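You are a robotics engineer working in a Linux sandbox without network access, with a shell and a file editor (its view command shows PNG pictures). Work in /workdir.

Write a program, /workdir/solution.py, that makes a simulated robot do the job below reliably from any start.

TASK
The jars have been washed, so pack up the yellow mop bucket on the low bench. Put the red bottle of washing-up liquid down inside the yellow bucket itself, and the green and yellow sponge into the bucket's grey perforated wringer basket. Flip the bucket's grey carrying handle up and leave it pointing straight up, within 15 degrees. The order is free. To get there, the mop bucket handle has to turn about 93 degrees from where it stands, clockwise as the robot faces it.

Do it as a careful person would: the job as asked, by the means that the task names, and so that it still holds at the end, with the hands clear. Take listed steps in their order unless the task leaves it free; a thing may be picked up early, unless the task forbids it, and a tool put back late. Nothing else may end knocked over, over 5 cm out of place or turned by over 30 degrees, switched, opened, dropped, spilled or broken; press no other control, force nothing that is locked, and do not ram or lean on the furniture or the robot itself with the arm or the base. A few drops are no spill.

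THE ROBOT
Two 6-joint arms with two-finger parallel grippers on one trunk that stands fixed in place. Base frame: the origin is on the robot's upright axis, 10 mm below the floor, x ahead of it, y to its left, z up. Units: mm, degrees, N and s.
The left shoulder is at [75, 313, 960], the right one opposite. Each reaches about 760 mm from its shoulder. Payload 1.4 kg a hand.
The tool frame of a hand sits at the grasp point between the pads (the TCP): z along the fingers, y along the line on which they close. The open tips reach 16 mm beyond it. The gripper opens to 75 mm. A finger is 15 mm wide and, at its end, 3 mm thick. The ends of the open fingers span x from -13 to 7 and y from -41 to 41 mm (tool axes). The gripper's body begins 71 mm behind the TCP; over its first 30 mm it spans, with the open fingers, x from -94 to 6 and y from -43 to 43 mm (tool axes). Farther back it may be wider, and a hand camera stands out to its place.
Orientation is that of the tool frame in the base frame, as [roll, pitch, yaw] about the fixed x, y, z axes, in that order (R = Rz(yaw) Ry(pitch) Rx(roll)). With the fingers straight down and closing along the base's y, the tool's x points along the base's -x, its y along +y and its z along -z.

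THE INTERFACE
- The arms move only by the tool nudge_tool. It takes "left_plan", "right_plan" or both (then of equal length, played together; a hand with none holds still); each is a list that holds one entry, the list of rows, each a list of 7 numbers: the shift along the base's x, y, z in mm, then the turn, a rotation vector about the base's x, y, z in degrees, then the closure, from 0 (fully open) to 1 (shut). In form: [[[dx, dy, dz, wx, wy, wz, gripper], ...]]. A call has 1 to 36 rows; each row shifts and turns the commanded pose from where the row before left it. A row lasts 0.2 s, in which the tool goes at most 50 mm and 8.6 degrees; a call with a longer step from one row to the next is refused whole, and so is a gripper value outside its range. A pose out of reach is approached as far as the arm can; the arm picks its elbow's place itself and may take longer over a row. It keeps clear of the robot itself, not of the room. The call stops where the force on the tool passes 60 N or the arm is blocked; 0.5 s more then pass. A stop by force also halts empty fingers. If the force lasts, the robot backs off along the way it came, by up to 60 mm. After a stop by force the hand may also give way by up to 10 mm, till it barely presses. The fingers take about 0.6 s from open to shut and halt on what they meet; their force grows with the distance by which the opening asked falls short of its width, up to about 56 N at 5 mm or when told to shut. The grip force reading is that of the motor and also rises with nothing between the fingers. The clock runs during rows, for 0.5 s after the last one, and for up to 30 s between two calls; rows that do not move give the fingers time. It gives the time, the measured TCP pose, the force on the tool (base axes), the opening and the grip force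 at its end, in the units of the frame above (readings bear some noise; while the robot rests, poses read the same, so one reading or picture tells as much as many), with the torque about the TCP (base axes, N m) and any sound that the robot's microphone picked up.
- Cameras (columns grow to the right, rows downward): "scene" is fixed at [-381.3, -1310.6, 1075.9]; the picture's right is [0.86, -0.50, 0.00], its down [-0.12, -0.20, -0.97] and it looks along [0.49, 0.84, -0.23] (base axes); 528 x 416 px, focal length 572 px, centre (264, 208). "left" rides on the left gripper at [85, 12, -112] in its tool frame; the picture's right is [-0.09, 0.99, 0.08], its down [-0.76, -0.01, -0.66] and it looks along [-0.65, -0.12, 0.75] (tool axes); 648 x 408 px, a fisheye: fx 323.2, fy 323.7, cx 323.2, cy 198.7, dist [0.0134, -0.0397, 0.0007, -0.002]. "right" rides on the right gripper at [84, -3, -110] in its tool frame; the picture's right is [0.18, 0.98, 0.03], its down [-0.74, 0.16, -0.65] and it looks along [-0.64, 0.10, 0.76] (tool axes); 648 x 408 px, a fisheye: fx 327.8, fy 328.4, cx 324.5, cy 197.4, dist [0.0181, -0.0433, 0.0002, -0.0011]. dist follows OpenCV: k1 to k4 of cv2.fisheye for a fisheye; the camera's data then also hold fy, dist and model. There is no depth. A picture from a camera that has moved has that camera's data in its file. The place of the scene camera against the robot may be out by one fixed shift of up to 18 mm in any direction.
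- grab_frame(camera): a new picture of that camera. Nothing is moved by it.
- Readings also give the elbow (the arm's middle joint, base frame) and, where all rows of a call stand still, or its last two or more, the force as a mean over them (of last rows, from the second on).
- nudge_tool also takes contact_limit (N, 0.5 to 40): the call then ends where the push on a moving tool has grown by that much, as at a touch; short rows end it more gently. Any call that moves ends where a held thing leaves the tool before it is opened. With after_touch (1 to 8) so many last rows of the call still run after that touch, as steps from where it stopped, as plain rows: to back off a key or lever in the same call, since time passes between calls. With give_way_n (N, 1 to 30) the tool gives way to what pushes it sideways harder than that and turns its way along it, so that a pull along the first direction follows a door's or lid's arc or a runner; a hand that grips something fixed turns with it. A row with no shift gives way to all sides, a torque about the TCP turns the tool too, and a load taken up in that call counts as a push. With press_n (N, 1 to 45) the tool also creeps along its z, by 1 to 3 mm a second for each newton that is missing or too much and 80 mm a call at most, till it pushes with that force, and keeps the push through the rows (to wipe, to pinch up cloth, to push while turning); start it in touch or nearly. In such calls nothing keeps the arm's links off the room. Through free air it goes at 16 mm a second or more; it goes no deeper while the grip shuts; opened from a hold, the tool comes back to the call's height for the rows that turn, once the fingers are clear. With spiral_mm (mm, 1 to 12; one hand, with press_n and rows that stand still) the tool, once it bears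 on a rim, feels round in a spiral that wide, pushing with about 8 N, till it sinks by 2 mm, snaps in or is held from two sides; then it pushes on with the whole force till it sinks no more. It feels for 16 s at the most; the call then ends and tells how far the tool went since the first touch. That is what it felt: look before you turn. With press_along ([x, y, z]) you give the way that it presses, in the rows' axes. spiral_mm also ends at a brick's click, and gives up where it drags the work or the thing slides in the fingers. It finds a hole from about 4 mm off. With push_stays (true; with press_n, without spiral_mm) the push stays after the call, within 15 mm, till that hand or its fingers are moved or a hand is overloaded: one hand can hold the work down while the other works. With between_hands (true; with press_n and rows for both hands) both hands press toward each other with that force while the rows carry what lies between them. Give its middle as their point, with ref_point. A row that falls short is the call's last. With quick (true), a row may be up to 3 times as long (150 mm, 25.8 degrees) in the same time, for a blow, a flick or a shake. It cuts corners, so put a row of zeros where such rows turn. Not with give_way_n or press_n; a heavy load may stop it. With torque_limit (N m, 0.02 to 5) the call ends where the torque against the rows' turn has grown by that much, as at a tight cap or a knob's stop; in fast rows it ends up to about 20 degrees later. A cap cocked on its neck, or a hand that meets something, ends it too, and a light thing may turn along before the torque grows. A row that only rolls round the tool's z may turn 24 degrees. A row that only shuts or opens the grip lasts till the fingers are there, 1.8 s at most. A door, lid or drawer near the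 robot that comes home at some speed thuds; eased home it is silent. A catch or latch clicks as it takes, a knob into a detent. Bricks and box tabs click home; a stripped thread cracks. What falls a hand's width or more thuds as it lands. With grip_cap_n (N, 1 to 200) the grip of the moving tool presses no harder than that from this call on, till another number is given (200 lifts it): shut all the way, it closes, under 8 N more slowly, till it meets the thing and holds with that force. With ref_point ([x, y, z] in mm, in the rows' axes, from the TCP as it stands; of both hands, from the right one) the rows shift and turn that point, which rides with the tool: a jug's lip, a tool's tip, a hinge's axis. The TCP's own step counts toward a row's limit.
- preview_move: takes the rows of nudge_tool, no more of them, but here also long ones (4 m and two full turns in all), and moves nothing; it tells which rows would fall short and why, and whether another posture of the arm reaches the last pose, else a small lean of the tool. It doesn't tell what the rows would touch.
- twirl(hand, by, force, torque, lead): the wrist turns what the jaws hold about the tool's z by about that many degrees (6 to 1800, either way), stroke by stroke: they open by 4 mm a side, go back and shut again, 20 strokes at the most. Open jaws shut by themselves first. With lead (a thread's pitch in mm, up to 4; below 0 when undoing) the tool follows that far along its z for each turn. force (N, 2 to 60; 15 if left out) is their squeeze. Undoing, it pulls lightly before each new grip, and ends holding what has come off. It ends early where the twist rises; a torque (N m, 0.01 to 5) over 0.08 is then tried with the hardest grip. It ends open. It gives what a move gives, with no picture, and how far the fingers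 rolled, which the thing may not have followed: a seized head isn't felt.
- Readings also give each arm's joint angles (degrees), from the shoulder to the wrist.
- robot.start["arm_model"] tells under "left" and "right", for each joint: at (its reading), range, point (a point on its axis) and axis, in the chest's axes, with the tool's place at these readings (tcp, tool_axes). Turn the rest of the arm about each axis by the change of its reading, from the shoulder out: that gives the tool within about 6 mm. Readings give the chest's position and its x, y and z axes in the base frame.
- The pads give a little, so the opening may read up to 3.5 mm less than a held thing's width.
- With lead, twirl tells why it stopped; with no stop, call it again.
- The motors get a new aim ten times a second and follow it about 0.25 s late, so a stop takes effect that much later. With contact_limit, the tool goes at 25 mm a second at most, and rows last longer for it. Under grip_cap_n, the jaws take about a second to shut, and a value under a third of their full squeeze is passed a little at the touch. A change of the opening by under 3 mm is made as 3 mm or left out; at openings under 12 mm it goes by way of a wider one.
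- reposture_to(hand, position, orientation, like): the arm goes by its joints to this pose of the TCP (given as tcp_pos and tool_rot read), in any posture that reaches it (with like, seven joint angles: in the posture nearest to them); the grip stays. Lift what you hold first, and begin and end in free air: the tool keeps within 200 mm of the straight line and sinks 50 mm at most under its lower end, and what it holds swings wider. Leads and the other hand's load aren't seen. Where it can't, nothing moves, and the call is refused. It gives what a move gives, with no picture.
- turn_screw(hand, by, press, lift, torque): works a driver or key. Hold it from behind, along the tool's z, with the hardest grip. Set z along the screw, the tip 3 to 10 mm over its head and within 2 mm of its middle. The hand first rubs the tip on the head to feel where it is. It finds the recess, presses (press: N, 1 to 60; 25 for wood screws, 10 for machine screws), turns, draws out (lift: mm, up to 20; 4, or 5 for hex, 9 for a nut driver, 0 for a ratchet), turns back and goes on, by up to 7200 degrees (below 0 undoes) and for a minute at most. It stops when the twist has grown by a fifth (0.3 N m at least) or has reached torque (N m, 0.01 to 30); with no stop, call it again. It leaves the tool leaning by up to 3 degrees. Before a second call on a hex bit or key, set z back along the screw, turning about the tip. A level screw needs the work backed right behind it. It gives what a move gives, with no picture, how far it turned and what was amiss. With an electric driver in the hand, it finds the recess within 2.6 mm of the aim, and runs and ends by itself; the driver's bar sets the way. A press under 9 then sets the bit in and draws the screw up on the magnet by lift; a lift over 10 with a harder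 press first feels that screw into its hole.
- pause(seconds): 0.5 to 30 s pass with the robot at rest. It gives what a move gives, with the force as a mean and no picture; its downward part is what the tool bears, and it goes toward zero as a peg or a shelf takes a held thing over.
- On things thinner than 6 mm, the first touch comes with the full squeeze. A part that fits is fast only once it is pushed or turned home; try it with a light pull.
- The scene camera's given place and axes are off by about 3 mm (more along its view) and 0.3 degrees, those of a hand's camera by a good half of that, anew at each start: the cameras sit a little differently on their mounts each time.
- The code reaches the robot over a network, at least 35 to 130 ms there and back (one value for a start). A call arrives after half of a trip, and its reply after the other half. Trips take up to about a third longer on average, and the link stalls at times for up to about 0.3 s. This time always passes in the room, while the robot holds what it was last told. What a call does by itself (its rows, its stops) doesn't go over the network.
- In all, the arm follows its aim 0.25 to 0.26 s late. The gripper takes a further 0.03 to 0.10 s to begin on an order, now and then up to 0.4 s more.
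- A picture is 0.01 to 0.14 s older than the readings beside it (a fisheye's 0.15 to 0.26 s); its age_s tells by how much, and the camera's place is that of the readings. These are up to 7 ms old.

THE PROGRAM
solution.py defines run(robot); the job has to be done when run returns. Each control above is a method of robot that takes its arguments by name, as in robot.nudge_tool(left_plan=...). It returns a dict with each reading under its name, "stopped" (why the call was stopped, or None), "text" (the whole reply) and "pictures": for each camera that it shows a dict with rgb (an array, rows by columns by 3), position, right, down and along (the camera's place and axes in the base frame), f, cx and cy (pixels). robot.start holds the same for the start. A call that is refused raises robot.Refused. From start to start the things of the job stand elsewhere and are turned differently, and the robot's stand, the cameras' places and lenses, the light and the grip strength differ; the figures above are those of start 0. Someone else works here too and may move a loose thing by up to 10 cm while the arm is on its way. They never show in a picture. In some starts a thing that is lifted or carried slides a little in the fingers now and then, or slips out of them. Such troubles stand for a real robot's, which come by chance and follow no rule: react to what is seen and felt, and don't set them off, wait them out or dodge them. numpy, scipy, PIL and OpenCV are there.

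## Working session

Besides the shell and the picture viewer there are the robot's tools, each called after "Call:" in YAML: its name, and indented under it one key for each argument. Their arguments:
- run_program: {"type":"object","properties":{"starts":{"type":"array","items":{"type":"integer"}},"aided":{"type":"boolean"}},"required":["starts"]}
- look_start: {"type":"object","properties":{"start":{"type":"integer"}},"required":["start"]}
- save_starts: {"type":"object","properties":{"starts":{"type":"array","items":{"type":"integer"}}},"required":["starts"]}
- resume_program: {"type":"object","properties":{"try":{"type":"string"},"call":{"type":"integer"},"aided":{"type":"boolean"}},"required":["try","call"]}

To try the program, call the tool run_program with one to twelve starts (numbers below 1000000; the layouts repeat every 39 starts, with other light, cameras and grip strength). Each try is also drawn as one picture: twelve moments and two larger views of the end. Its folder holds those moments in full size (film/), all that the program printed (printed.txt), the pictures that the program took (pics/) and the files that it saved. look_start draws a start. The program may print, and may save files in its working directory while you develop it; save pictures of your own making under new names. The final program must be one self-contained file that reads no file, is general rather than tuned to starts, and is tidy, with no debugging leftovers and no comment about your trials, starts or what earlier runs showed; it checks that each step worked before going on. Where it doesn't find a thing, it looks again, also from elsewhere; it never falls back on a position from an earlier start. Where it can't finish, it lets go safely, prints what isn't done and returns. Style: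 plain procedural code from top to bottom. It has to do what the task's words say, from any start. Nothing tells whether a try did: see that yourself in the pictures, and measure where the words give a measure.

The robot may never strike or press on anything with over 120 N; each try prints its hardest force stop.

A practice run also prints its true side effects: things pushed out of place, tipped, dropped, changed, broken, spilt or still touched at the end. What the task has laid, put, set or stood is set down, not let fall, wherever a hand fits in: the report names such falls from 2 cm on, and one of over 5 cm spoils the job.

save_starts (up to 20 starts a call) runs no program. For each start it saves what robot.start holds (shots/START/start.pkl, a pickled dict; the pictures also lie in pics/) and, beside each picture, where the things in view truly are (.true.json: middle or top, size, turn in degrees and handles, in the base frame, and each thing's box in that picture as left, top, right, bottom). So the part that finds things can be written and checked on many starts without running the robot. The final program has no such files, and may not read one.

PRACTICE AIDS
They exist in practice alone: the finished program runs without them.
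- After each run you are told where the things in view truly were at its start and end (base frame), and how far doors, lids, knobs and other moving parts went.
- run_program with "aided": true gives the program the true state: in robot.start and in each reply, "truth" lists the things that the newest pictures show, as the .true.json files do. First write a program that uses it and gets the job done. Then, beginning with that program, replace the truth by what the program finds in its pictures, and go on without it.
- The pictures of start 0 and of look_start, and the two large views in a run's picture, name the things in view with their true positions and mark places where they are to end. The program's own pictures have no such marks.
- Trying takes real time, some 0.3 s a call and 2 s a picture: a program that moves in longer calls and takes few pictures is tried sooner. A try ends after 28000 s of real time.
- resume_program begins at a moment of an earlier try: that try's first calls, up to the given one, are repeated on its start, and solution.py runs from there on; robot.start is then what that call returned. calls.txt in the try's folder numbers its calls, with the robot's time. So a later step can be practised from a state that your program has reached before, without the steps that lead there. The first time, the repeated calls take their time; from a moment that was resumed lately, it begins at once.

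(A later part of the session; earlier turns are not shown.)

View /workdir/v/a.png

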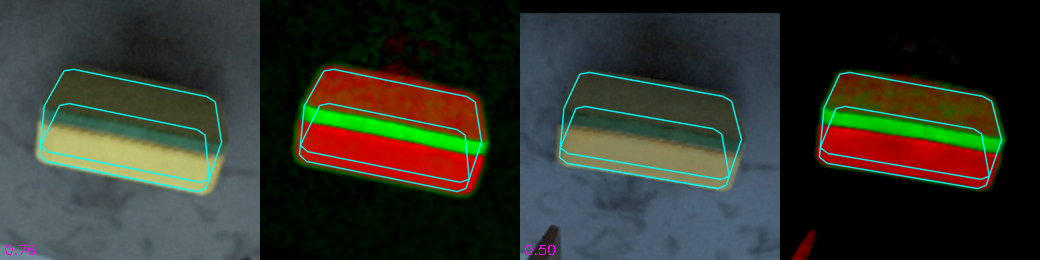

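```bash
cd /workdir && wc -l src/*.py && cat src/a_head.py src/b_cam.py src/e_room.py
```

```text
  141 src/a_head.py
  121 src/b_cam.py
  167 src/c_bucket.py
  107 src/e_room.py
  191 src/f_things.py
  189 src/g_move.py
  240 src/h_plan.py
  422 src/i_steps.py
 1578 total
"""Packs the mop bucket: bottle into the bucket, sponge into the wringer basket, handle upright.

Lengths are in mm and angles in degrees; a pose is a 4 x 4 matrix. The dict `w` holds all that is known about
the robot and the room. The bucket's frame lies on the bench under its middle, with x toward the basket.
"""
from contextlib import suppress

import cv2
import numpy as np
from scipy.ndimage import map_coordinates
from scipy.spatial.transform import Rotation

UP = np.array([0.0, 0.0, 1.0])

# The arms. Joints: azimuth, shoulder, elbow, wrist pitch, wrist yaw, roll.
SIDE = {'left': 1.0, 'right': -1.0}
ARM_BASE = {hand: np.array([60.0, 300.0 * side, 960.0]) for hand, side in SIDE.items()}
SHOULDER, UPPER_ARM, FOREARM, WRIST, TOOL_Z, TOOL_X, ELBOW_BEND = 20.0, 264.0, 252.2, 74.0, 166.5, 44.0, 13.76
JOINT_MIN = np.array([-140.0, -80.0, 25.0, -88.0, 10.0, -118.0])
JOINT_MAX = np.array([140.0, 117.9, 170.0, 88.0, 170.0, 118.0])
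STIFFNESS = np.array([80.0, 80.0, 80.0, 10.0, 10.0, 10.0])  # N m / rad
FRICTION = np.array([0.15, 0.85, 0.45, 0.4, 0.3, 0.25])  # how far a joint stays behind its order
FLEX = np.array([0, -0.49, 1, -0.51, 0, 0])  # bends a stretched arm's elbow and leaves its hand in place
PARK = {hand: np.array([35.0 * side, -10, 95, 70, 90, 0]) for hand, side in SIDE.items()}
OPEN = 75.0
MOST_DRAWN = 120.0  # how far the bucket may be drawn near for a while

# The bucket: half-axes and heights of its rings.
RIM, FOOT, WALL_TOP = (184.5, 135.8, 261.5), (153.7, 112.7, 4.0), (178.0, 131.4, 258.0)
BASKET_X, BASKET_RIM, BASKET_FLOOR = 64.5, (107.5, 107.5, 290.5), (64.0, 64.0, 157.0)
HANDLE, HANDLE_BAR, HINGE_Z, HANDLE_DOWN = (194.5, 143.0, 0.0), (8.7, 4.3), 246.0, 93.0

# The bottle's rings from foot to nozzle, and the big jar's radius over its height.
BOTTLE = [(36, 22, 0), (38.5, 23.5, 20), (35, 23, 90), (38, 24.5, 112), (37.5, 24, 130), (26, 19, 153), (11, 11, 193),
          (15.4, 15.4, 193), (15.4, 15.4, 210), (8, 8, 225)]
JAR = [0, 80, 170, 240, 300, 345, 385, 420, 444], [115, 150, 175, 182, 172, 148, 152, 145, 122]
CAP = 90.0  # the cap's height over the bottle's middle
LABEL = 0.25  # the share of red in the bottle's label
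RELEASE = {'bottle': 44.0, 'sponge': 74.0}  # openings that let go

# The colour maps in which the loose things show, each with the least value and the least contrast.
SHADES = {'bottle': [('bottle', 0.3, 0.2), ('bottle', 0.45, 0.17)],
          'sponge': [('sponge', 0.1, 0.07), ('yellow', 0.4, 0.35)]}

# The ways in which they can rest: how far they are tipped, and the heights of their middle and their coloured part.
RESTS = {'bottle': [((0, 0, 0), 112, 150), ((90, 0, 0), 25, 25)],
         'sponge': [((0, 0, 0), 16, 30), ((90, 0, 0), 30, 30), ((180, 0, 0), 15, 20), ((0, 90, 0), 45, 45)]}


# ---------------------------------------------------------------- poses and kinematics

def unit(v):
    v = np.asarray(v, float)
    return v / (np.linalg.norm(v, axis=-1, keepdims=True) + 1e-12)


def sin(a):
    return np.sin(np.radians(a))


def cos(a):
    return np.cos(np.radians(a))


def atan2(y, x):
    return np.degrees(np.arctan2(y, x))


def tilt_of(axis):
    return atan2(np.hypot(axis[..., 0], axis[..., 1]), axis[..., 2])


def vec(x, y, z):
    return np.stack(np.broadcast_arrays(x, y, z), -1).astype(float)


def pose(axes=np.eye(3), place=(0, 0, 0)):
    place = np.asarray(place, float)
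    T = np.zeros(np.broadcast_shapes(axes.shape[:-2], place.shape[:-1]) + (4, 4))
    T[..., :3, :3], T[..., :3, 3], T[..., 3, 3] = axes, place, 1
    return T


def shift(place):
    return pose(place=place)


BACK = shift([0, 0, -50])  # from a grasp to where the fingers are clear


def turn(rotvec):
    rotvec = np.array(rotvec, float)
    axes = Rotation.from_rotvec(rotvec.reshape(-1, 3), degrees=True).as_matrix()
    return pose(axes.reshape(rotvec.shape + (3,)))


def turn_between(A, B):
    return Rotation.from_matrix(B[..., :3, :3] @ np.swapaxes(A[..., :3, :3], -1, -2)).as_rotvec(degrees=True)


def inv(T):
    axes = np.swapaxes(T[..., :3, :3], -1, -2)
    return pose(axes, -(axes @ T[..., :3, 3:])[..., 0])


def carry(T, points):
    """Points (n x 3) given in the frame T, in the frame that T is given in."""
    return points @ np.swapaxes(T[..., :3, :3], -1, -2) + T[..., None, :3, 3]


def arm_shape(hand, q):
    """The tool's pose, and the elbow, the wrist's two joints and its motor."""
    out, across = vec(cos(q[..., 0]), sin(q[..., 0]), 0), vec(-sin(q[..., 0]), cos(q[..., 0]), 0)
    shoulder, elbow, pitch, yaw, roll = (q[..., i:i + 1] for i in range(1, 6))
    upper, fore, link, x0 = (sin(a) * out + cos(a) * UP for a in (
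        shoulder, shoulder + elbow - ELBOW_BEND, shoulder + elbow + pitch, shoulder + elbow + pitch + 90))
    at_elbow = ARM_BASE[hand] + SHOULDER * out + UPPER_ARM * upper
    at_pitch = at_elbow + FOREARM * fore
    at_yaw = at_pitch + WRIST * link
    z = sin(yaw) * link + cos(yaw) * across
    x = cos(roll) * x0 + sin(roll) * np.cross(z, x0)
    tool = pose(np.stack([x, np.cross(z, x), z], -1), at_yaw + TOOL_Z * z + TOOL_X * x)
    return tool, (at_elbow, at_pitch, at_yaw, at_yaw - 58 * x0)


def arm_joints(hand, T):
    """Joint angles for a tool pose. Beyond reach the elbow's angle goes on falling, below its range."""
    x, z = T[..., :3, 0], T[..., :3, 2]
    wrist = T[..., :3, 3] - TOOL_Z * z - TOOL_X * x - ARM_BASE[hand]
    azimuth = atan2(wrist[..., 1], wrist[..., 0])
    out, across = vec(cos(azimuth), sin(azimuth), 0), vec(-sin(azimuth), cos(azimuth), 0)
    yaw = np.degrees(np.arccos(np.clip((z * across).sum(-1), -1, 1)))
    link = atan2((z * out).sum(-1), z[..., 2]) % 360
    r, h = (wrist * out).sum(-1) - SHOULDER - WRIST * sin(link), wrist[..., 2] - WRIST * cos(link)
    c = (r * r + h * h - UPPER_ARM ** 2 - FOREARM ** 2) / (2 * UPPER_ARM * FOREARM)
    bend = np.degrees(np.arccos(np.clip(c, -1, 1)))
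    shoulder = atan2(r, h) - atan2(FOREARM * sin(bend), UPPER_ARM + FOREARM * cos(bend))
    x0 = vec(cos(link) * cos(azimuth), cos(link) * sin(azimuth), -sin(link))
    roll = atan2((x * np.cross(z, x0)).sum(-1), (x * x0).sum(-1))
    elbow = bend + ELBOW_BEND
    return np.stack([azimuth, shoulder, elbow - 100 * np.maximum(c - 1, 0), link - shoulder - elbow, yaw, roll], -1)


# ---------------------------------------------------------------- what is truly where
# One Kalman filter holds the bucket's place and turn, the scene camera's error, and for each arm the errors of
# its six joint readings and a shift. Every picture of the bucket improves all of them.

SLOT = {'bucket': np.arange(0, 4), 'scene': np.arange(4, 10), 'left': np.arange(10, 19), 'right': np.arange(19, 28)}
DRIFT = {'scene': np.zeros(6), 'left': np.r_[[0.12] * 3, [0.3] * 3, [0.7] * 3]}
DRIFT['right'] = DRIFT['left']


def first_covariance():
    """Joint errors turn a hand by degrees, yet they largely cancel in the place of its fingertips."""
    cov = np.diag(np.r_[100, 100, 30, 30, [0.3] * 3, [8] * 3, ([2.5] * 6 + [3] * 3) * 2] ** 2.0)
    q = np.array([0.0, 45, 90, 35, 90, 0])
    lever = (arm_shape('left', q + np.eye(6))[0] - arm_shape('left', q)[0])[:, :3, 3] / [4, 7, 4]
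    for hand in SIDE:
        joints = np.ix_(SLOT[hand][:6], SLOT[hand][:6])
        cov[joints] = np.linalg.inv(np.linalg.inv(cov[joints]) + lever @ lever.T)
    return cov


def bucket_pose(state):
    return shift(state[..., :3]) @ turn(vec(0, 0, state[..., 3]))


def read_pose(w, hand):
    axes = Rotation.from_euler('xyz', w['read'][hand + '_tool_rot'], degrees=True).as_matrix()
    return pose(axes, w['read'][hand + '_tcp_pos'])


def true_pose(state, hand, q):
    """Where the tool truly is when its joints read q."""
    error = state[..., SLOT[hand]]
    return shift(error[..., 6:]) @ arm_shape(hand, q + error[..., :6])[0]


def joints_for(w, hand, T):
    """What the joints have to read for the tool to be truly at T, and the degrees they then have to spare."""
    error = w['state'][SLOT[hand]]
    true = arm_joints(hand, shift(-error[6:]) @ T)
    q = true - error[:6]
    return q, np.minimum(np.minimum(q - JOINT_MIN, JOINT_MAX - q).min(-1), true[..., 2] - JOINT_MIN[2])


def joints_now(w, hand):
    return arm_joints(hand, read_pose(w, hand))


def tool_pose(w, hand):
    return true_pose(w['state'], hand, joints_now(w, hand))


# ---------------------------------------------------------------- pictures

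def project(view, points):
    """Pixels of points given in the camera's frame."""
    r = np.hypot(points[..., 0], points[..., 1]) + 1e-9
    if view.get('model') == 'fisheye':
        t = np.minimum(np.arctan2(r, points[..., 2]), 1.45)
        scale = t * np.polyval([*view['dist'][::-1], 1], t * t) / r
    else:
        scale = 1 / np.maximum(points[..., 2], 1)
    return points[..., :2] * scale[..., None] * [view['f'], view.get('fy', view['f'])] + [view['cx'], view['cy']]


def sight(view, pixels):
    """Directions, in the camera's frame, in which pixels look."""
    xy = (np.asarray(pixels, float) - [view['cx'], view['cy']]) / [view['f'], view.get('fy', view['f'])]
    d = np.linalg.norm(xy, axis=-1) + 1e-9
    if view.get('model') == 'fisheye':
        t = np.linspace(0, 1.45, 400)
        off_axis = np.interp(d, t * np.polyval([*view['dist'][::-1], 1], t * t), t)
        return unit(vec(xy[..., 0], xy[..., 1], d / np.tan(off_axis)))
    return unit(vec(xy[..., 0], xy[..., 1], 1))


def sample(image, pixels, order=1):
    return map_coordinates(image, [pixels[..., 1], pixels[..., 0]], order=order)


def outline(view, solids):
    """The pixels covered by convex solids, each given by points in the camera's frame."""
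    mask = np.zeros(view['rgb'].shape[:2], np.uint8)
    for points in solids:
        cv2.fillConvexPoly(mask, cv2.convexHull(np.round(project(view, points) * 16).astype(np.int32)), 1, 8, 4)
    return mask


def make_view(w, camera, picture):
    """A picture with its camera's data, its colour maps and the part of it that the gripper leaves free."""
    view = dict(picture, camera=camera)
    u, _, v = np.linalg.svd(np.column_stack([picture['right'], picture['down'], picture['along']]))
    view['given'] = pose(u @ v, picture['position'])
    free = np.ones(view['rgb'].shape[:2], np.uint8)
    if camera in SIDE:
        view['joints'] = joints_now(w, camera)
        view['mount'] = w['mount'][camera] = inv(read_pose(w, camera)) @ view['given']
        finger = np.array([[-9, -1, 17], [8, -1, 15], [8, 3, 15], [9, -1, -68], [9, 25, -68], [9, 24, -52],
                           [-96, -1, -68], [-96, -1, -55]]) + [0, w['read'][camera + '_width'] / 2, 0]
        body = vec(*np.meshgrid([-60, 9], np.linspace(-62, 62, 7), [-63, -120])).reshape(-1, 3)
        free -= outline(view, [carry(inv(view['mount']), part) for part in (finger, finger * [1, -1, 1], body)])
        rows, columns = np.indices(free.shape)
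        free[np.hypot(columns - view['cx'], rows - view['cy']) > 1.02 * view['f']] = 0
    view['free'] = cv2.erode(free, np.ones((7, 7), np.uint8), borderValue=0).astype(np.float32)
    r, g, b = cv2.split(cv2.GaussianBlur(view['rgb'].astype(np.float32), (0, 0), 0.6))
    yellow = np.minimum(r, 1.3 * g) - b - 2 * np.maximum(0, g - 1.15 * r) - np.maximum(0, r - 1.5 * g)
    view['yellow'] = np.clip(yellow / (np.maximum(r, g) + 12) / 0.6, 0, 1)
    view['chroma'] = (r ** 1.5 + g ** 1.5) / 2 - b ** 1.5
    r, g, b = cv2.split(cv2.GaussianBlur(view['rgb'].astype(np.float32), (0, 0), 1.0))
    view['bottle'] = (r - np.maximum(g, b)) / (r + 30)
    view['sponge'] = (g - np.maximum(r, 0.35 * r + 0.65 * b)) / (g + 20)
    view['light'] = np.log(r + g + b + 20)
    return view


def camera_pose(state, view):
    if view['camera'] in SIDE:
        return true_pose(state, view['camera'], view['joints']) @ view['mount']
    error = state[..., SLOT['scene']]
    return shift(error[..., 3:]) @ view['given'] @ turn(error[..., :3])


# ---------------------------------------------------------------- room to move

def box_gap(*beyond):
    """The signed distance to a box, from how far a point lies beyond it along each axis."""
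    beyond = np.array(np.broadcast_arrays(*beyond))
    return np.sqrt((np.maximum(beyond, 0) ** 2).sum(0)) + np.minimum(beyond.max(0), 0)


def ellipse_gap(x, y, a, b):
    k = np.hypot(x / a, y / b) + 1e-9
    return k * (k - 1) / (np.hypot(x / a ** 2, y / b ** 2) + 1e-11)


def bucket_gap(points):
    """The distance from points in the bucket's frame to the bucket with its basket."""
    x, y, z = np.moveaxis(points, -1, 0)
    wall = ellipse_gap(x, y, *WALL_TOP[:2]) + 0.075 * np.maximum(WALL_TOP[2] - z, 0)
    r = np.hypot(x - BASKET_X, y)
    up_basket = np.clip(0.31 * (r - 63) + 0.95 * (z - 156), 0, 139)
    from_clips = np.minimum(abs(x - BASKET_X), abs(y) + 99 * (x < 0))
    return np.min([box_gap(abs(wall) - 2, z - 270), box_gap(abs(wall - 4) - 6, abs(z - 262) - 8),
                   np.hypot(r - 63 - 0.31 * up_basket, z - 156 - 0.95 * up_basket) - 2,
                   box_gap(r - 63, abs(z - 155) - 2), box_gap(abs(r - 108) - 4, abs(z - 287) - 4),
                   box_gap(abs(r - 118) - 13, from_clips - 25, abs(z - 276) - 14),
                   box_gap(abs(abs(x) - 190) - 12, abs(y) - 16, abs(z - 250) - 20)], axis=0)


def handle_gap(points):
    """The distance from points in the handle's frame to the handle."""
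    x, y, z = np.moveaxis(points, -1, 0)
    return box_gap(abs(ellipse_gap(x, y, *HANDLE[:2])) - HANDLE_BAR[0], y - 8, abs(z) - HANDLE_BAR[1])


def hand_balls(width):
    """The gripper as balls (x, y, z, radius) in the tool's frame. The first 12 are its fingertips."""
    tip = [(4, 2, 13, 2), (-6, 2, 14, 2), (4, 3, 2, 3), (-13, 3, 1, 3), (3, 5, -10, 4), (-19, 4, -11, 4)]
    finger = [(1, 7, -24, 6), (-28, 5, -26, 5), (0, 10, -39, 8), (-42, 6, -42, 6), (-2, 12, -57, 10),
              (-25, 12, -58, 10), (-48, 11, -58, 10), (-68, 9, -58, 8), (-88, 6, -62, 6)]
    fingers = (np.array(tip + finger)[:, None] + [0, width / 2, 0, 0]) * [[1, 1, 1, 1], [1, -1, 1, 1]]
    body = [(x, y, -81, 12) for x in (-6, -27, -48, -69) for y in (-36, -12, 12, 36) if abs(y) > 12 or x in (-6, -69)]
    motor = [(-44, 0, z, 32) for z in (-112, -142, -172)]
    camera = [(x, 0, -128 + x / 12, 7) for x in (0, 20, 40, 60)] + [(88, 0, -118, 22)]
    return np.vstack([fingers.reshape(-1, 4), body, motor, camera])


def arm_balls(hand, q, width):
    """Centres, measured from the grasp point, and radii of balls that fill the gripper, the wrist and the forearm."""
    tool, (elbow, pitch, yaw, motor) = arm_shape(hand, q)
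    balls = hand_balls(width)
    links = [motor, (yaw + pitch) / 2] + [pitch + s * (elbow - pitch) for s in (0, 0.15, 0.3, 0.5, 0.7)]
    centres = np.concatenate([carry(tool, balls[:, :3]), np.stack(links, -2)], -2)
    return centres - tool[..., None, :3, 3], np.r_[balls[:, 3], [38] * len(links)]


def thing_balls(name):
    """Centres and radii of balls that fill a thing, about its middle."""
    if name == 'sponge':
        return vec(*np.meshgrid([-40, -14, 14, 40], [-25, 0, 25], [-10, 10])).reshape(-1, 3), np.full(24, 5)
    body = vec(*np.meshgrid([-14, 14], [0], [-92, -65, -38, -10, 18])).reshape(-1, 3)
    return np.vstack([body, vec(0, 0, [50, 75, 100])]), np.r_[[25] * 10, 25, 17, 15]


def gaps(w, points, angle=None, skip=None):
    """How far points are from the bucket, from its handle, from the bench, and from all else but the thing `skip`:
    the robot's trunk, the screens that hang over the back of the bench, the jar and the bottle."""
    local = carry(inv(bucket_pose(w['state'])), points)
    (x, y, z), height = np.moveaxis(points, -1, 0), local[..., 2]
    others = [box_gap(x - 175, abs(y) - 420, abs(z - 835) - 38), np.hypot(x, y) - 75,
              box_gap(590 - np.hypot(x, y), 750 - height)]
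    if w['jar'] is not None:
        beside = np.hypot(x - w['jar'][0], y - w['jar'][1]) - np.interp(height, *JAR)
        others.append(box_gap(beside, height - JAR[0][-1]))
    if w['bottle'] is not None and skip != 'bottle':
        x, y, z = np.moveaxis(carry(inv(w['bottle']), points), -1, 0)
        others.append(box_gap(np.hypot(x, y) - np.interp(z, [20, 80], [38, 15]), abs(z) - 113))
    on_handle = carry(inv(handle_frame(w['handle'] if angle is None else angle)), local)
    return np.array([bucket_gap(local), handle_gap(on_handle), height - 3, np.min(others, axis=0)])


def room(w, hand, T, width, angle=None, skip=None):
    """For poses of the tool: the degrees that the joints have to spare, and the gaps of each ball of the arm."""
    q, spare = joints_for(w, hand, T)
    points, radii = arm_balls(hand, q + w['state'][SLOT[hand][:6]], width)
    return spare, gaps(w, points + T[..., None, :3, 3], angle, skip) - radii


def lack(value, wanted):
    return np.maximum(0, wanted - value)


def optimise(cost, low, high, rounds=60, size=120):
    """Differential evolution within bounds. `cost` takes all candidates at once."""
    random = np.random.default_rng(0)
    crowd = random.uniform(low, high, (8 * size, len(low)))
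    costs = cost(crowd)
    crowd, costs = crowd[np.argsort(costs)[:size]], np.sort(costs)[:size]
    for _ in range(rounds):
        leaders = crowd[random.choice(np.argsort(costs)[:size // 6], size)]
        step = leaders - crowd + random.permutation(crowd) - random.permutation(crowd)
        step *= random.uniform(0.3, 0.9, (size, 1)) * (random.random(crowd.shape) < 0.9)
        trial = np.clip(crowd + step, low, high)
        trial_costs = cost(trial)
        better = trial_costs < costs
        crowd[better], costs[better] = trial[better], trial_costs[better]
    return crowd[costs.argmin()], costs.min()
```

```bash
cd /workdir && cat src/f_things.py
```

```text
# ---------------------------------------------------------------- seeing the bottle, the sponge and the jar

def thing_solids(name):
    """A thing's convex parts about its middle, each with how much of it shows the thing's colour."""
    if name == 'sponge':
        corners = np.array([[45, 25], [40, 30]])[:, None] * [[1, 1], [1, -1], [-1, 1], [-1, -1]]
        return [(share, vec(corners[..., :1], corners[..., 1:], z).reshape(-1, 3))
                for share, z in (((0.4, 0.5), [-14, 9]), (1.0, [9, 15]))]
    around = np.arange(0, 360, 22.5)
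    boxy = 1 + 0.07 * sin(2 * around[:, None]) ** 2 * [1, 1, 0]
    rings = [ring(size, around) * (boxy if size[0] > size[1] else 1) - 112 * UP for size in BOTTLE]
    parts = (0.8, rings[:2]), (LABEL, rings[1:3]), (0.9, rings[2:6]), (0.9, rings[5:7]), (0, rings[7:])
    return [(share, np.vstack(part)) for share, part in parts]


def bucket_parts(w, view):
    """Which part of the bucket shows in each pixel of a view."""
    return draw_bucket(view, inv(camera_pose(w['state'], view)) @ bucket_pose(w['state']), w['handle'])


def patches(w, view, name):
    """The pixels of the patches of a thing's colours that stand out from their surroundings, the clearest first."""
    clear, found = view['free'] * (cv2.dilate(bucket_parts(w, view), np.ones((5, 5))) == 0), []
    for key, least, step in SHADES[name]:
        _, labels, stats, _ = cv2.connectedComponentsWithStats((view[key] * clear > least).astype(np.uint8))
        for i in np.nonzero(stats[1:, 4] >= 40)[0] + 1:
            inside = (labels == i).astype(np.uint8)
            around = cv2.dilate(inside, np.ones((17, 17))) > cv2.dilate(inside, np.ones((9, 9)))
            contrast = np.median(view[key][inside > 0]) - np.median(view[key][around & (clear > 0)].tolist() or [1])
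            found.append((contrast / step, np.argwhere(inside)[:, ::-1]))
    return [pixels for contrast, pixels in sorted(found, key=lambda entry: -entry[0]) if contrast > 1]


def fit_thing(w, view, name, patch, poses, low, high):
    """The pose, out of `poses(p)`, whose outline matches a patch best, and how well (1 is perfect)."""
    to_camera, solids = inv(camera_pose(w['state'], view)), thing_solids(name)
    inside = np.zeros_like(view['free'])
    inside[patch[:, 1], patch[:, 0]] = 1
    bucket = cv2.dilate(bucket_parts(w, view), np.ones((5, 5))) > 0
    scale = 60 / np.ptp(patch, axis=0).max()
    offset = 70 - scale * patch.mean(0)
    colour, yellow, free, bucket, inside = (
        cv2.warpAffine(image.astype(np.float32), np.c_[scale * np.eye(2), offset], (140, 140))
        for image in (view[name], view['yellow'], view['free'], bucket, inside))
    level = max(np.percentile(colour[inside > 0.5], 70), 0.12)
    around = (cv2.dilate(inside, np.ones((31, 31))) - cv2.dilate(inside, np.ones((15, 15)))) > 0.5
    ground = np.clip(np.percentile(colour[around], 85), 0, 0.7 * level)
    paint, foam = np.clip(4 * (colour - ground) / (level - ground) - 1.2, 0, 1), 0
    if name == 'sponge':
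        foam = np.clip(4 * yellow - 0.8, 0, 1) * (1 - bucket / 2)
        paint = paint * (yellow * bucket < 0.5)
    eye, middle = inv(to_camera)[:2, 3], poses(np.array([low, high], float))[:, :2, 3].mean(0)
    in_front = np.linalg.norm(middle - eye) < np.linalg.norm(w['state'][:2] - eye) - 40
    seen = ((free > 0.5) & ((bucket < 0.5) | (paint > 0.6) | in_front & (yellow > 0.5))).astype(np.uint8)
    paint = np.dstack([np.maximum(paint, 0.4 * foam), 0.5 * foam * (1 - paint)]).astype(np.float32)

    def drawings(p):
        parts = [carry(to_camera @ poses(p), points) for _, points in solids]
        corners = [np.round(16 * (scale * project(view, part) + offset)).astype(np.int32) for part in parts]
        for i, order in enumerate(np.argsort([-np.linalg.norm(part.mean(1), axis=1) for part in parts], axis=0).T):
            drawn = np.zeros_like(paint)
            for k in order:
                cv2.fillConvexPoly(drawn, cv2.convexHull(corners[k][i]), solids[k][0], 8, 4)
            yield drawn

    p, _ = optimise(lambda p: np.array([cv2.norm(drawn, paint, cv2.NORM_L2SQR, seen) for drawn in drawings(p)]),
                    low, high, 30, 12 * len(low))
    drawn = next(drawings(p[None]))
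    zone = (seen * (drawn[..., 0] + inside) > 0) & (drawn[..., 0] != LABEL)
    in_warm_light = (drawn[..., 0] == 1) & (paint[..., 1] > 0.3)  # where the sponge's green can pass for its yellow
    misses = ((drawn - paint) ** 2).sum(-1) * np.where(in_warm_light, 0.3, 1)
    match = 1 - misses[zone].sum() / ((paint[zone] ** 2).sum() + 1)
    return poses(p[None])[0], match - lack(drawn[seen > 0, 0].sum() / (drawn[..., 0].sum() + 1), 0.6)


def spot_thing(w, view, name):
    """The pose of a thing that rests on the bench, or None if the view does not show it."""
    eye, bench, best = camera_pose(w['state'], view), w['state'][2] + 3, (0.72, None)
    for patch in patches(w, view, name):
        rays = sight(view, patch) @ eye[:3, :3].T
        ray = unit(rays.mean(0))
        for rank, (tipped, height, patch_height) in enumerate(RESTS[name]):
            distance = (bench + patch_height - eye[2, 3]) / min(ray[2], -1e-3)
            spot = (eye[:3, 3] + distance * ray)[:2]
            from_bucket = ellipse_gap(*(spot - w['state'][:2]) @ bucket_pose(w['state'])[:2, :2], *FOOT[:2])
            area = len(patch) * (distance / view['f']) ** 2
            if 300 < area < 16000 and 0 < from_bucket < 480 and np.hypot(spot[0], abs(spot[1]) - 300) < 780:
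                resting = shift((bench + height) * UP) @ turn(tipped)
                T, match = fit_thing(w, view, name, patch, lambda p: shift(p * [1, 1, 0]) @ turn(p * UP) @ resting,
                                     [*spot - 60, -180], [*spot + 60, 180])
                as_before = w[name] is not None and np.linalg.norm((T - w[name])[:3, 3]) < 40
                merit = match - 0.05 * (rank > 0) + 0.15 * (as_before and name == 'bottle')
                best = max(best, (merit, T), key=lambda entry: entry[0])
        if best[0] > 0.8:
            break
    return best[1]


def refit_thing(w, view, name):
    """The shift by which a close view shows a thing to be off its believed place, or None if it is not near that.
    One view tells little about distance, so there is little slack along the line of sight."""
    eye, middle = camera_pose(w['state'], view), w[name][:3, 3]
    covered = outline(view, [carry(inv(eye) @ w[name], points) for _, points in thing_solids(name)]) * view['free']
    if covered.sum() < 200:
        return np.zeros(3)
    line = unit(middle - eye[:3, 3])
    right = unit(np.cross(eye[:3, 1], line))
    axes, slack = np.array([right, np.cross(line, right), line]), np.array([32, 32, 6, 5])
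    T, match = fit_thing(w, view, name, np.argwhere(covered)[:, ::-1], lambda p: (
        shift(middle + p[:, :3] @ axes) @ turn(p[:, 3:] * UP) @ shift(-middle) @ w[name]), -slack, slack)
    return T[:3, 3] - middle if match > 0.65 and np.linalg.norm(T[:3, 3] - middle) < 28 else None


def spot_swivel(w, view):
    """The pose in the hand of the bottle that hangs by its cap."""
    tool, eye = tool_pose(w, view['camera']), camera_pose(w['state'], view)
    covered = outline(view, [carry(inv(eye) @ tool @ w['held'], points) for _, points in thing_solids('bottle')])
    return inv(tool) @ fit_thing(w, view, 'bottle', np.argwhere(covered)[:, ::-1],
                                 lambda p: tool @ turn(p) @ w['held'], [-5, -40, -5], [5, 40, 5])[0]


def sponge_coloured(view):
    return (view['sponge'] > 0.08) | (view['yellow'] > 0.4)


def sponge_comes_along(before, after):
    """Tells if the sponge shows in the same place between the fingers in two views."""
    between = vec(*np.meshgrid([-45, 45], [-35, 35], [-30, 45])).reshape(-1, 3)
    zone = outline(after, [carry(inv(after['mount']), between)]) * after['free']
    first, second = (cv2.morphologyEx(sponge_coloured(view) * zone, cv2.MORPH_OPEN, np.ones((15, 15))) > 0
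                     for view in (before, after))
    return (first & second).sum() > 0.75 * (first | second).sum() + 200


def shows_packed(w, view, name):
    """Tells if the sponge's colours show inside the basket, or the bottle's or its cap's inside the bucket itself."""
    in_camera = inv(camera_pose(w['state'], view)) @ bucket_pose(w['state'])
    rim, x, part, size = (BASKET_RIM, BASKET_X, 5, 18) if name == 'sponge' else (WALL_TOP, 0, 2, 10)
    inside = outline(view, [carry(in_camera, ring(rim, np.arange(0, 360, 10), x))]) * (bucket_parts(w, view) == part)
    inside = cv2.erode(inside, np.ones((5, 5))) * view['free'] > 0
    if name == 'sponge':
        shows = sponge_coloured(view)
    else:
        red, light = (view[key] - np.median(view[key][inside].tolist() or [0]) for key in ('bottle', 'light'))
        shows = (red > 0.18) | (view['yellow'] < 0.4) & (light > 0)
    pixels = int(size * view['f'] / np.linalg.norm(carry(in_camera, vec([x], 0, 200)))) + 1
    disc = cv2.getStructuringElement(cv2.MORPH_ELLIPSE, (pixels, pixels))
    return bool(view['tracked'] and cv2.erode((shows & inside).astype(np.uint8), disc).any())


def spot_jar(w, views):
    """The middle of the big jar's foot, from its dark outline and its bright lid, or None if it is out of view."""
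    grid = vec(*np.meshgrid(np.arange(200, 900, 8), np.arange(-850, 100, 8)), w['state'][2]).reshape(-1, 3)
    grid, score = grid[np.linalg.norm(grid - w['state'][:3], axis=1) > 330, None], 0
    z = np.linspace(0, 320, 14)
    r = np.interp(z, *JAR)
    radii, heights, dark = np.r_[r, r, [JAR[1][-1]] * 24], np.r_[z, z, [JAR[0][-1]] * 24], np.r_[[1] * 28, [-1] * 24]
    for view in views:
        eye = camera_pose(w['state'], view)
        x, y, height = np.moveaxis(eye[:3, 3] - grid, -1, 0)
        spread = np.degrees(np.arccos(np.clip((r + np.gradient(r, z) * (height - z)) / np.hypot(x, y), -1, 1)))
        angles = atan2(y, x) + np.c_[spread, -spread, np.tile(np.arange(0, 360, 15), (len(grid), 1))]
        light = np.where(view['free'] > 0, view['light'], np.nan)
        inner, outer = (project(view, carry(inv(eye), grid + vec(size * cos(angles), size * sin(angles), heights)))
                        for size in (radii - 9, radii + 9))
        inner, outer = sample(light, np.clip([inner, outer], 0, np.subtract(light.shape[::-1], 1)), 0)
        score = score + np.nansum(np.clip(dark * (outer - inner), -0.25, 0.25) - 0.06, axis=1)
    return grid[score.argmax(), 0] if score.max() > 0 else None


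def spot_handle(w, views):
    """The angle from upright at which a smooth grey bar with two edges shows best, and how clearly."""
    angles, score = np.arange(-93, 93.1, 1.0), 0
    frames = bucket_pose(w['state']) @ handle_frame(angles)
    line = carry(frames, ring(HANDLE, np.linspace(195, 345, 61)))
    along, up = unit(np.gradient(line, axis=1)), frames[:, None, :3, 2]
    for view in views:
        eye = camera_pose(w['state'], view)
        normal = unit(np.cross(along, line - eye[:3, 3]))
        half = np.hypot(HANDLE_BAR[0] * (normal * np.cross(along, up)).sum(-1), HANDLE_BAR[1] * (normal * up).sum(-1))
        middle, edge = (project(view, carry(inv(eye), line + s * half[..., None] * normal)) for s in (0, 1))
        across, colours = edge - middle, np.log(cv2.GaussianBlur(view['rgb'].astype(np.float32), (0, 0), 0.8) + 10)
        pixels = np.array([middle + s * (across + 3 * unit(across)) for s in (0, -1, 1)])
        inside, *beside = np.stack([sample(channel, pixels) for channel in cv2.split(colours)], -1)
        contrast = np.clip([np.linalg.norm(side - inside, axis=-1) for side in beside], 0, 0.4).mean(0)
        rough = np.clip(np.linalg.norm(np.gradient(inside, axis=1), axis=-1), 0, 0.2)
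        merit = contrast - 0.12 - 2 * rough - 0.5 * np.clip(sample(view['yellow'], middle) - 0.4, 0, 1)
        score = score + (merit * sample(view['free'], middle, 0)).sum(1)
    return angles[score.argmax()], score.max()
```

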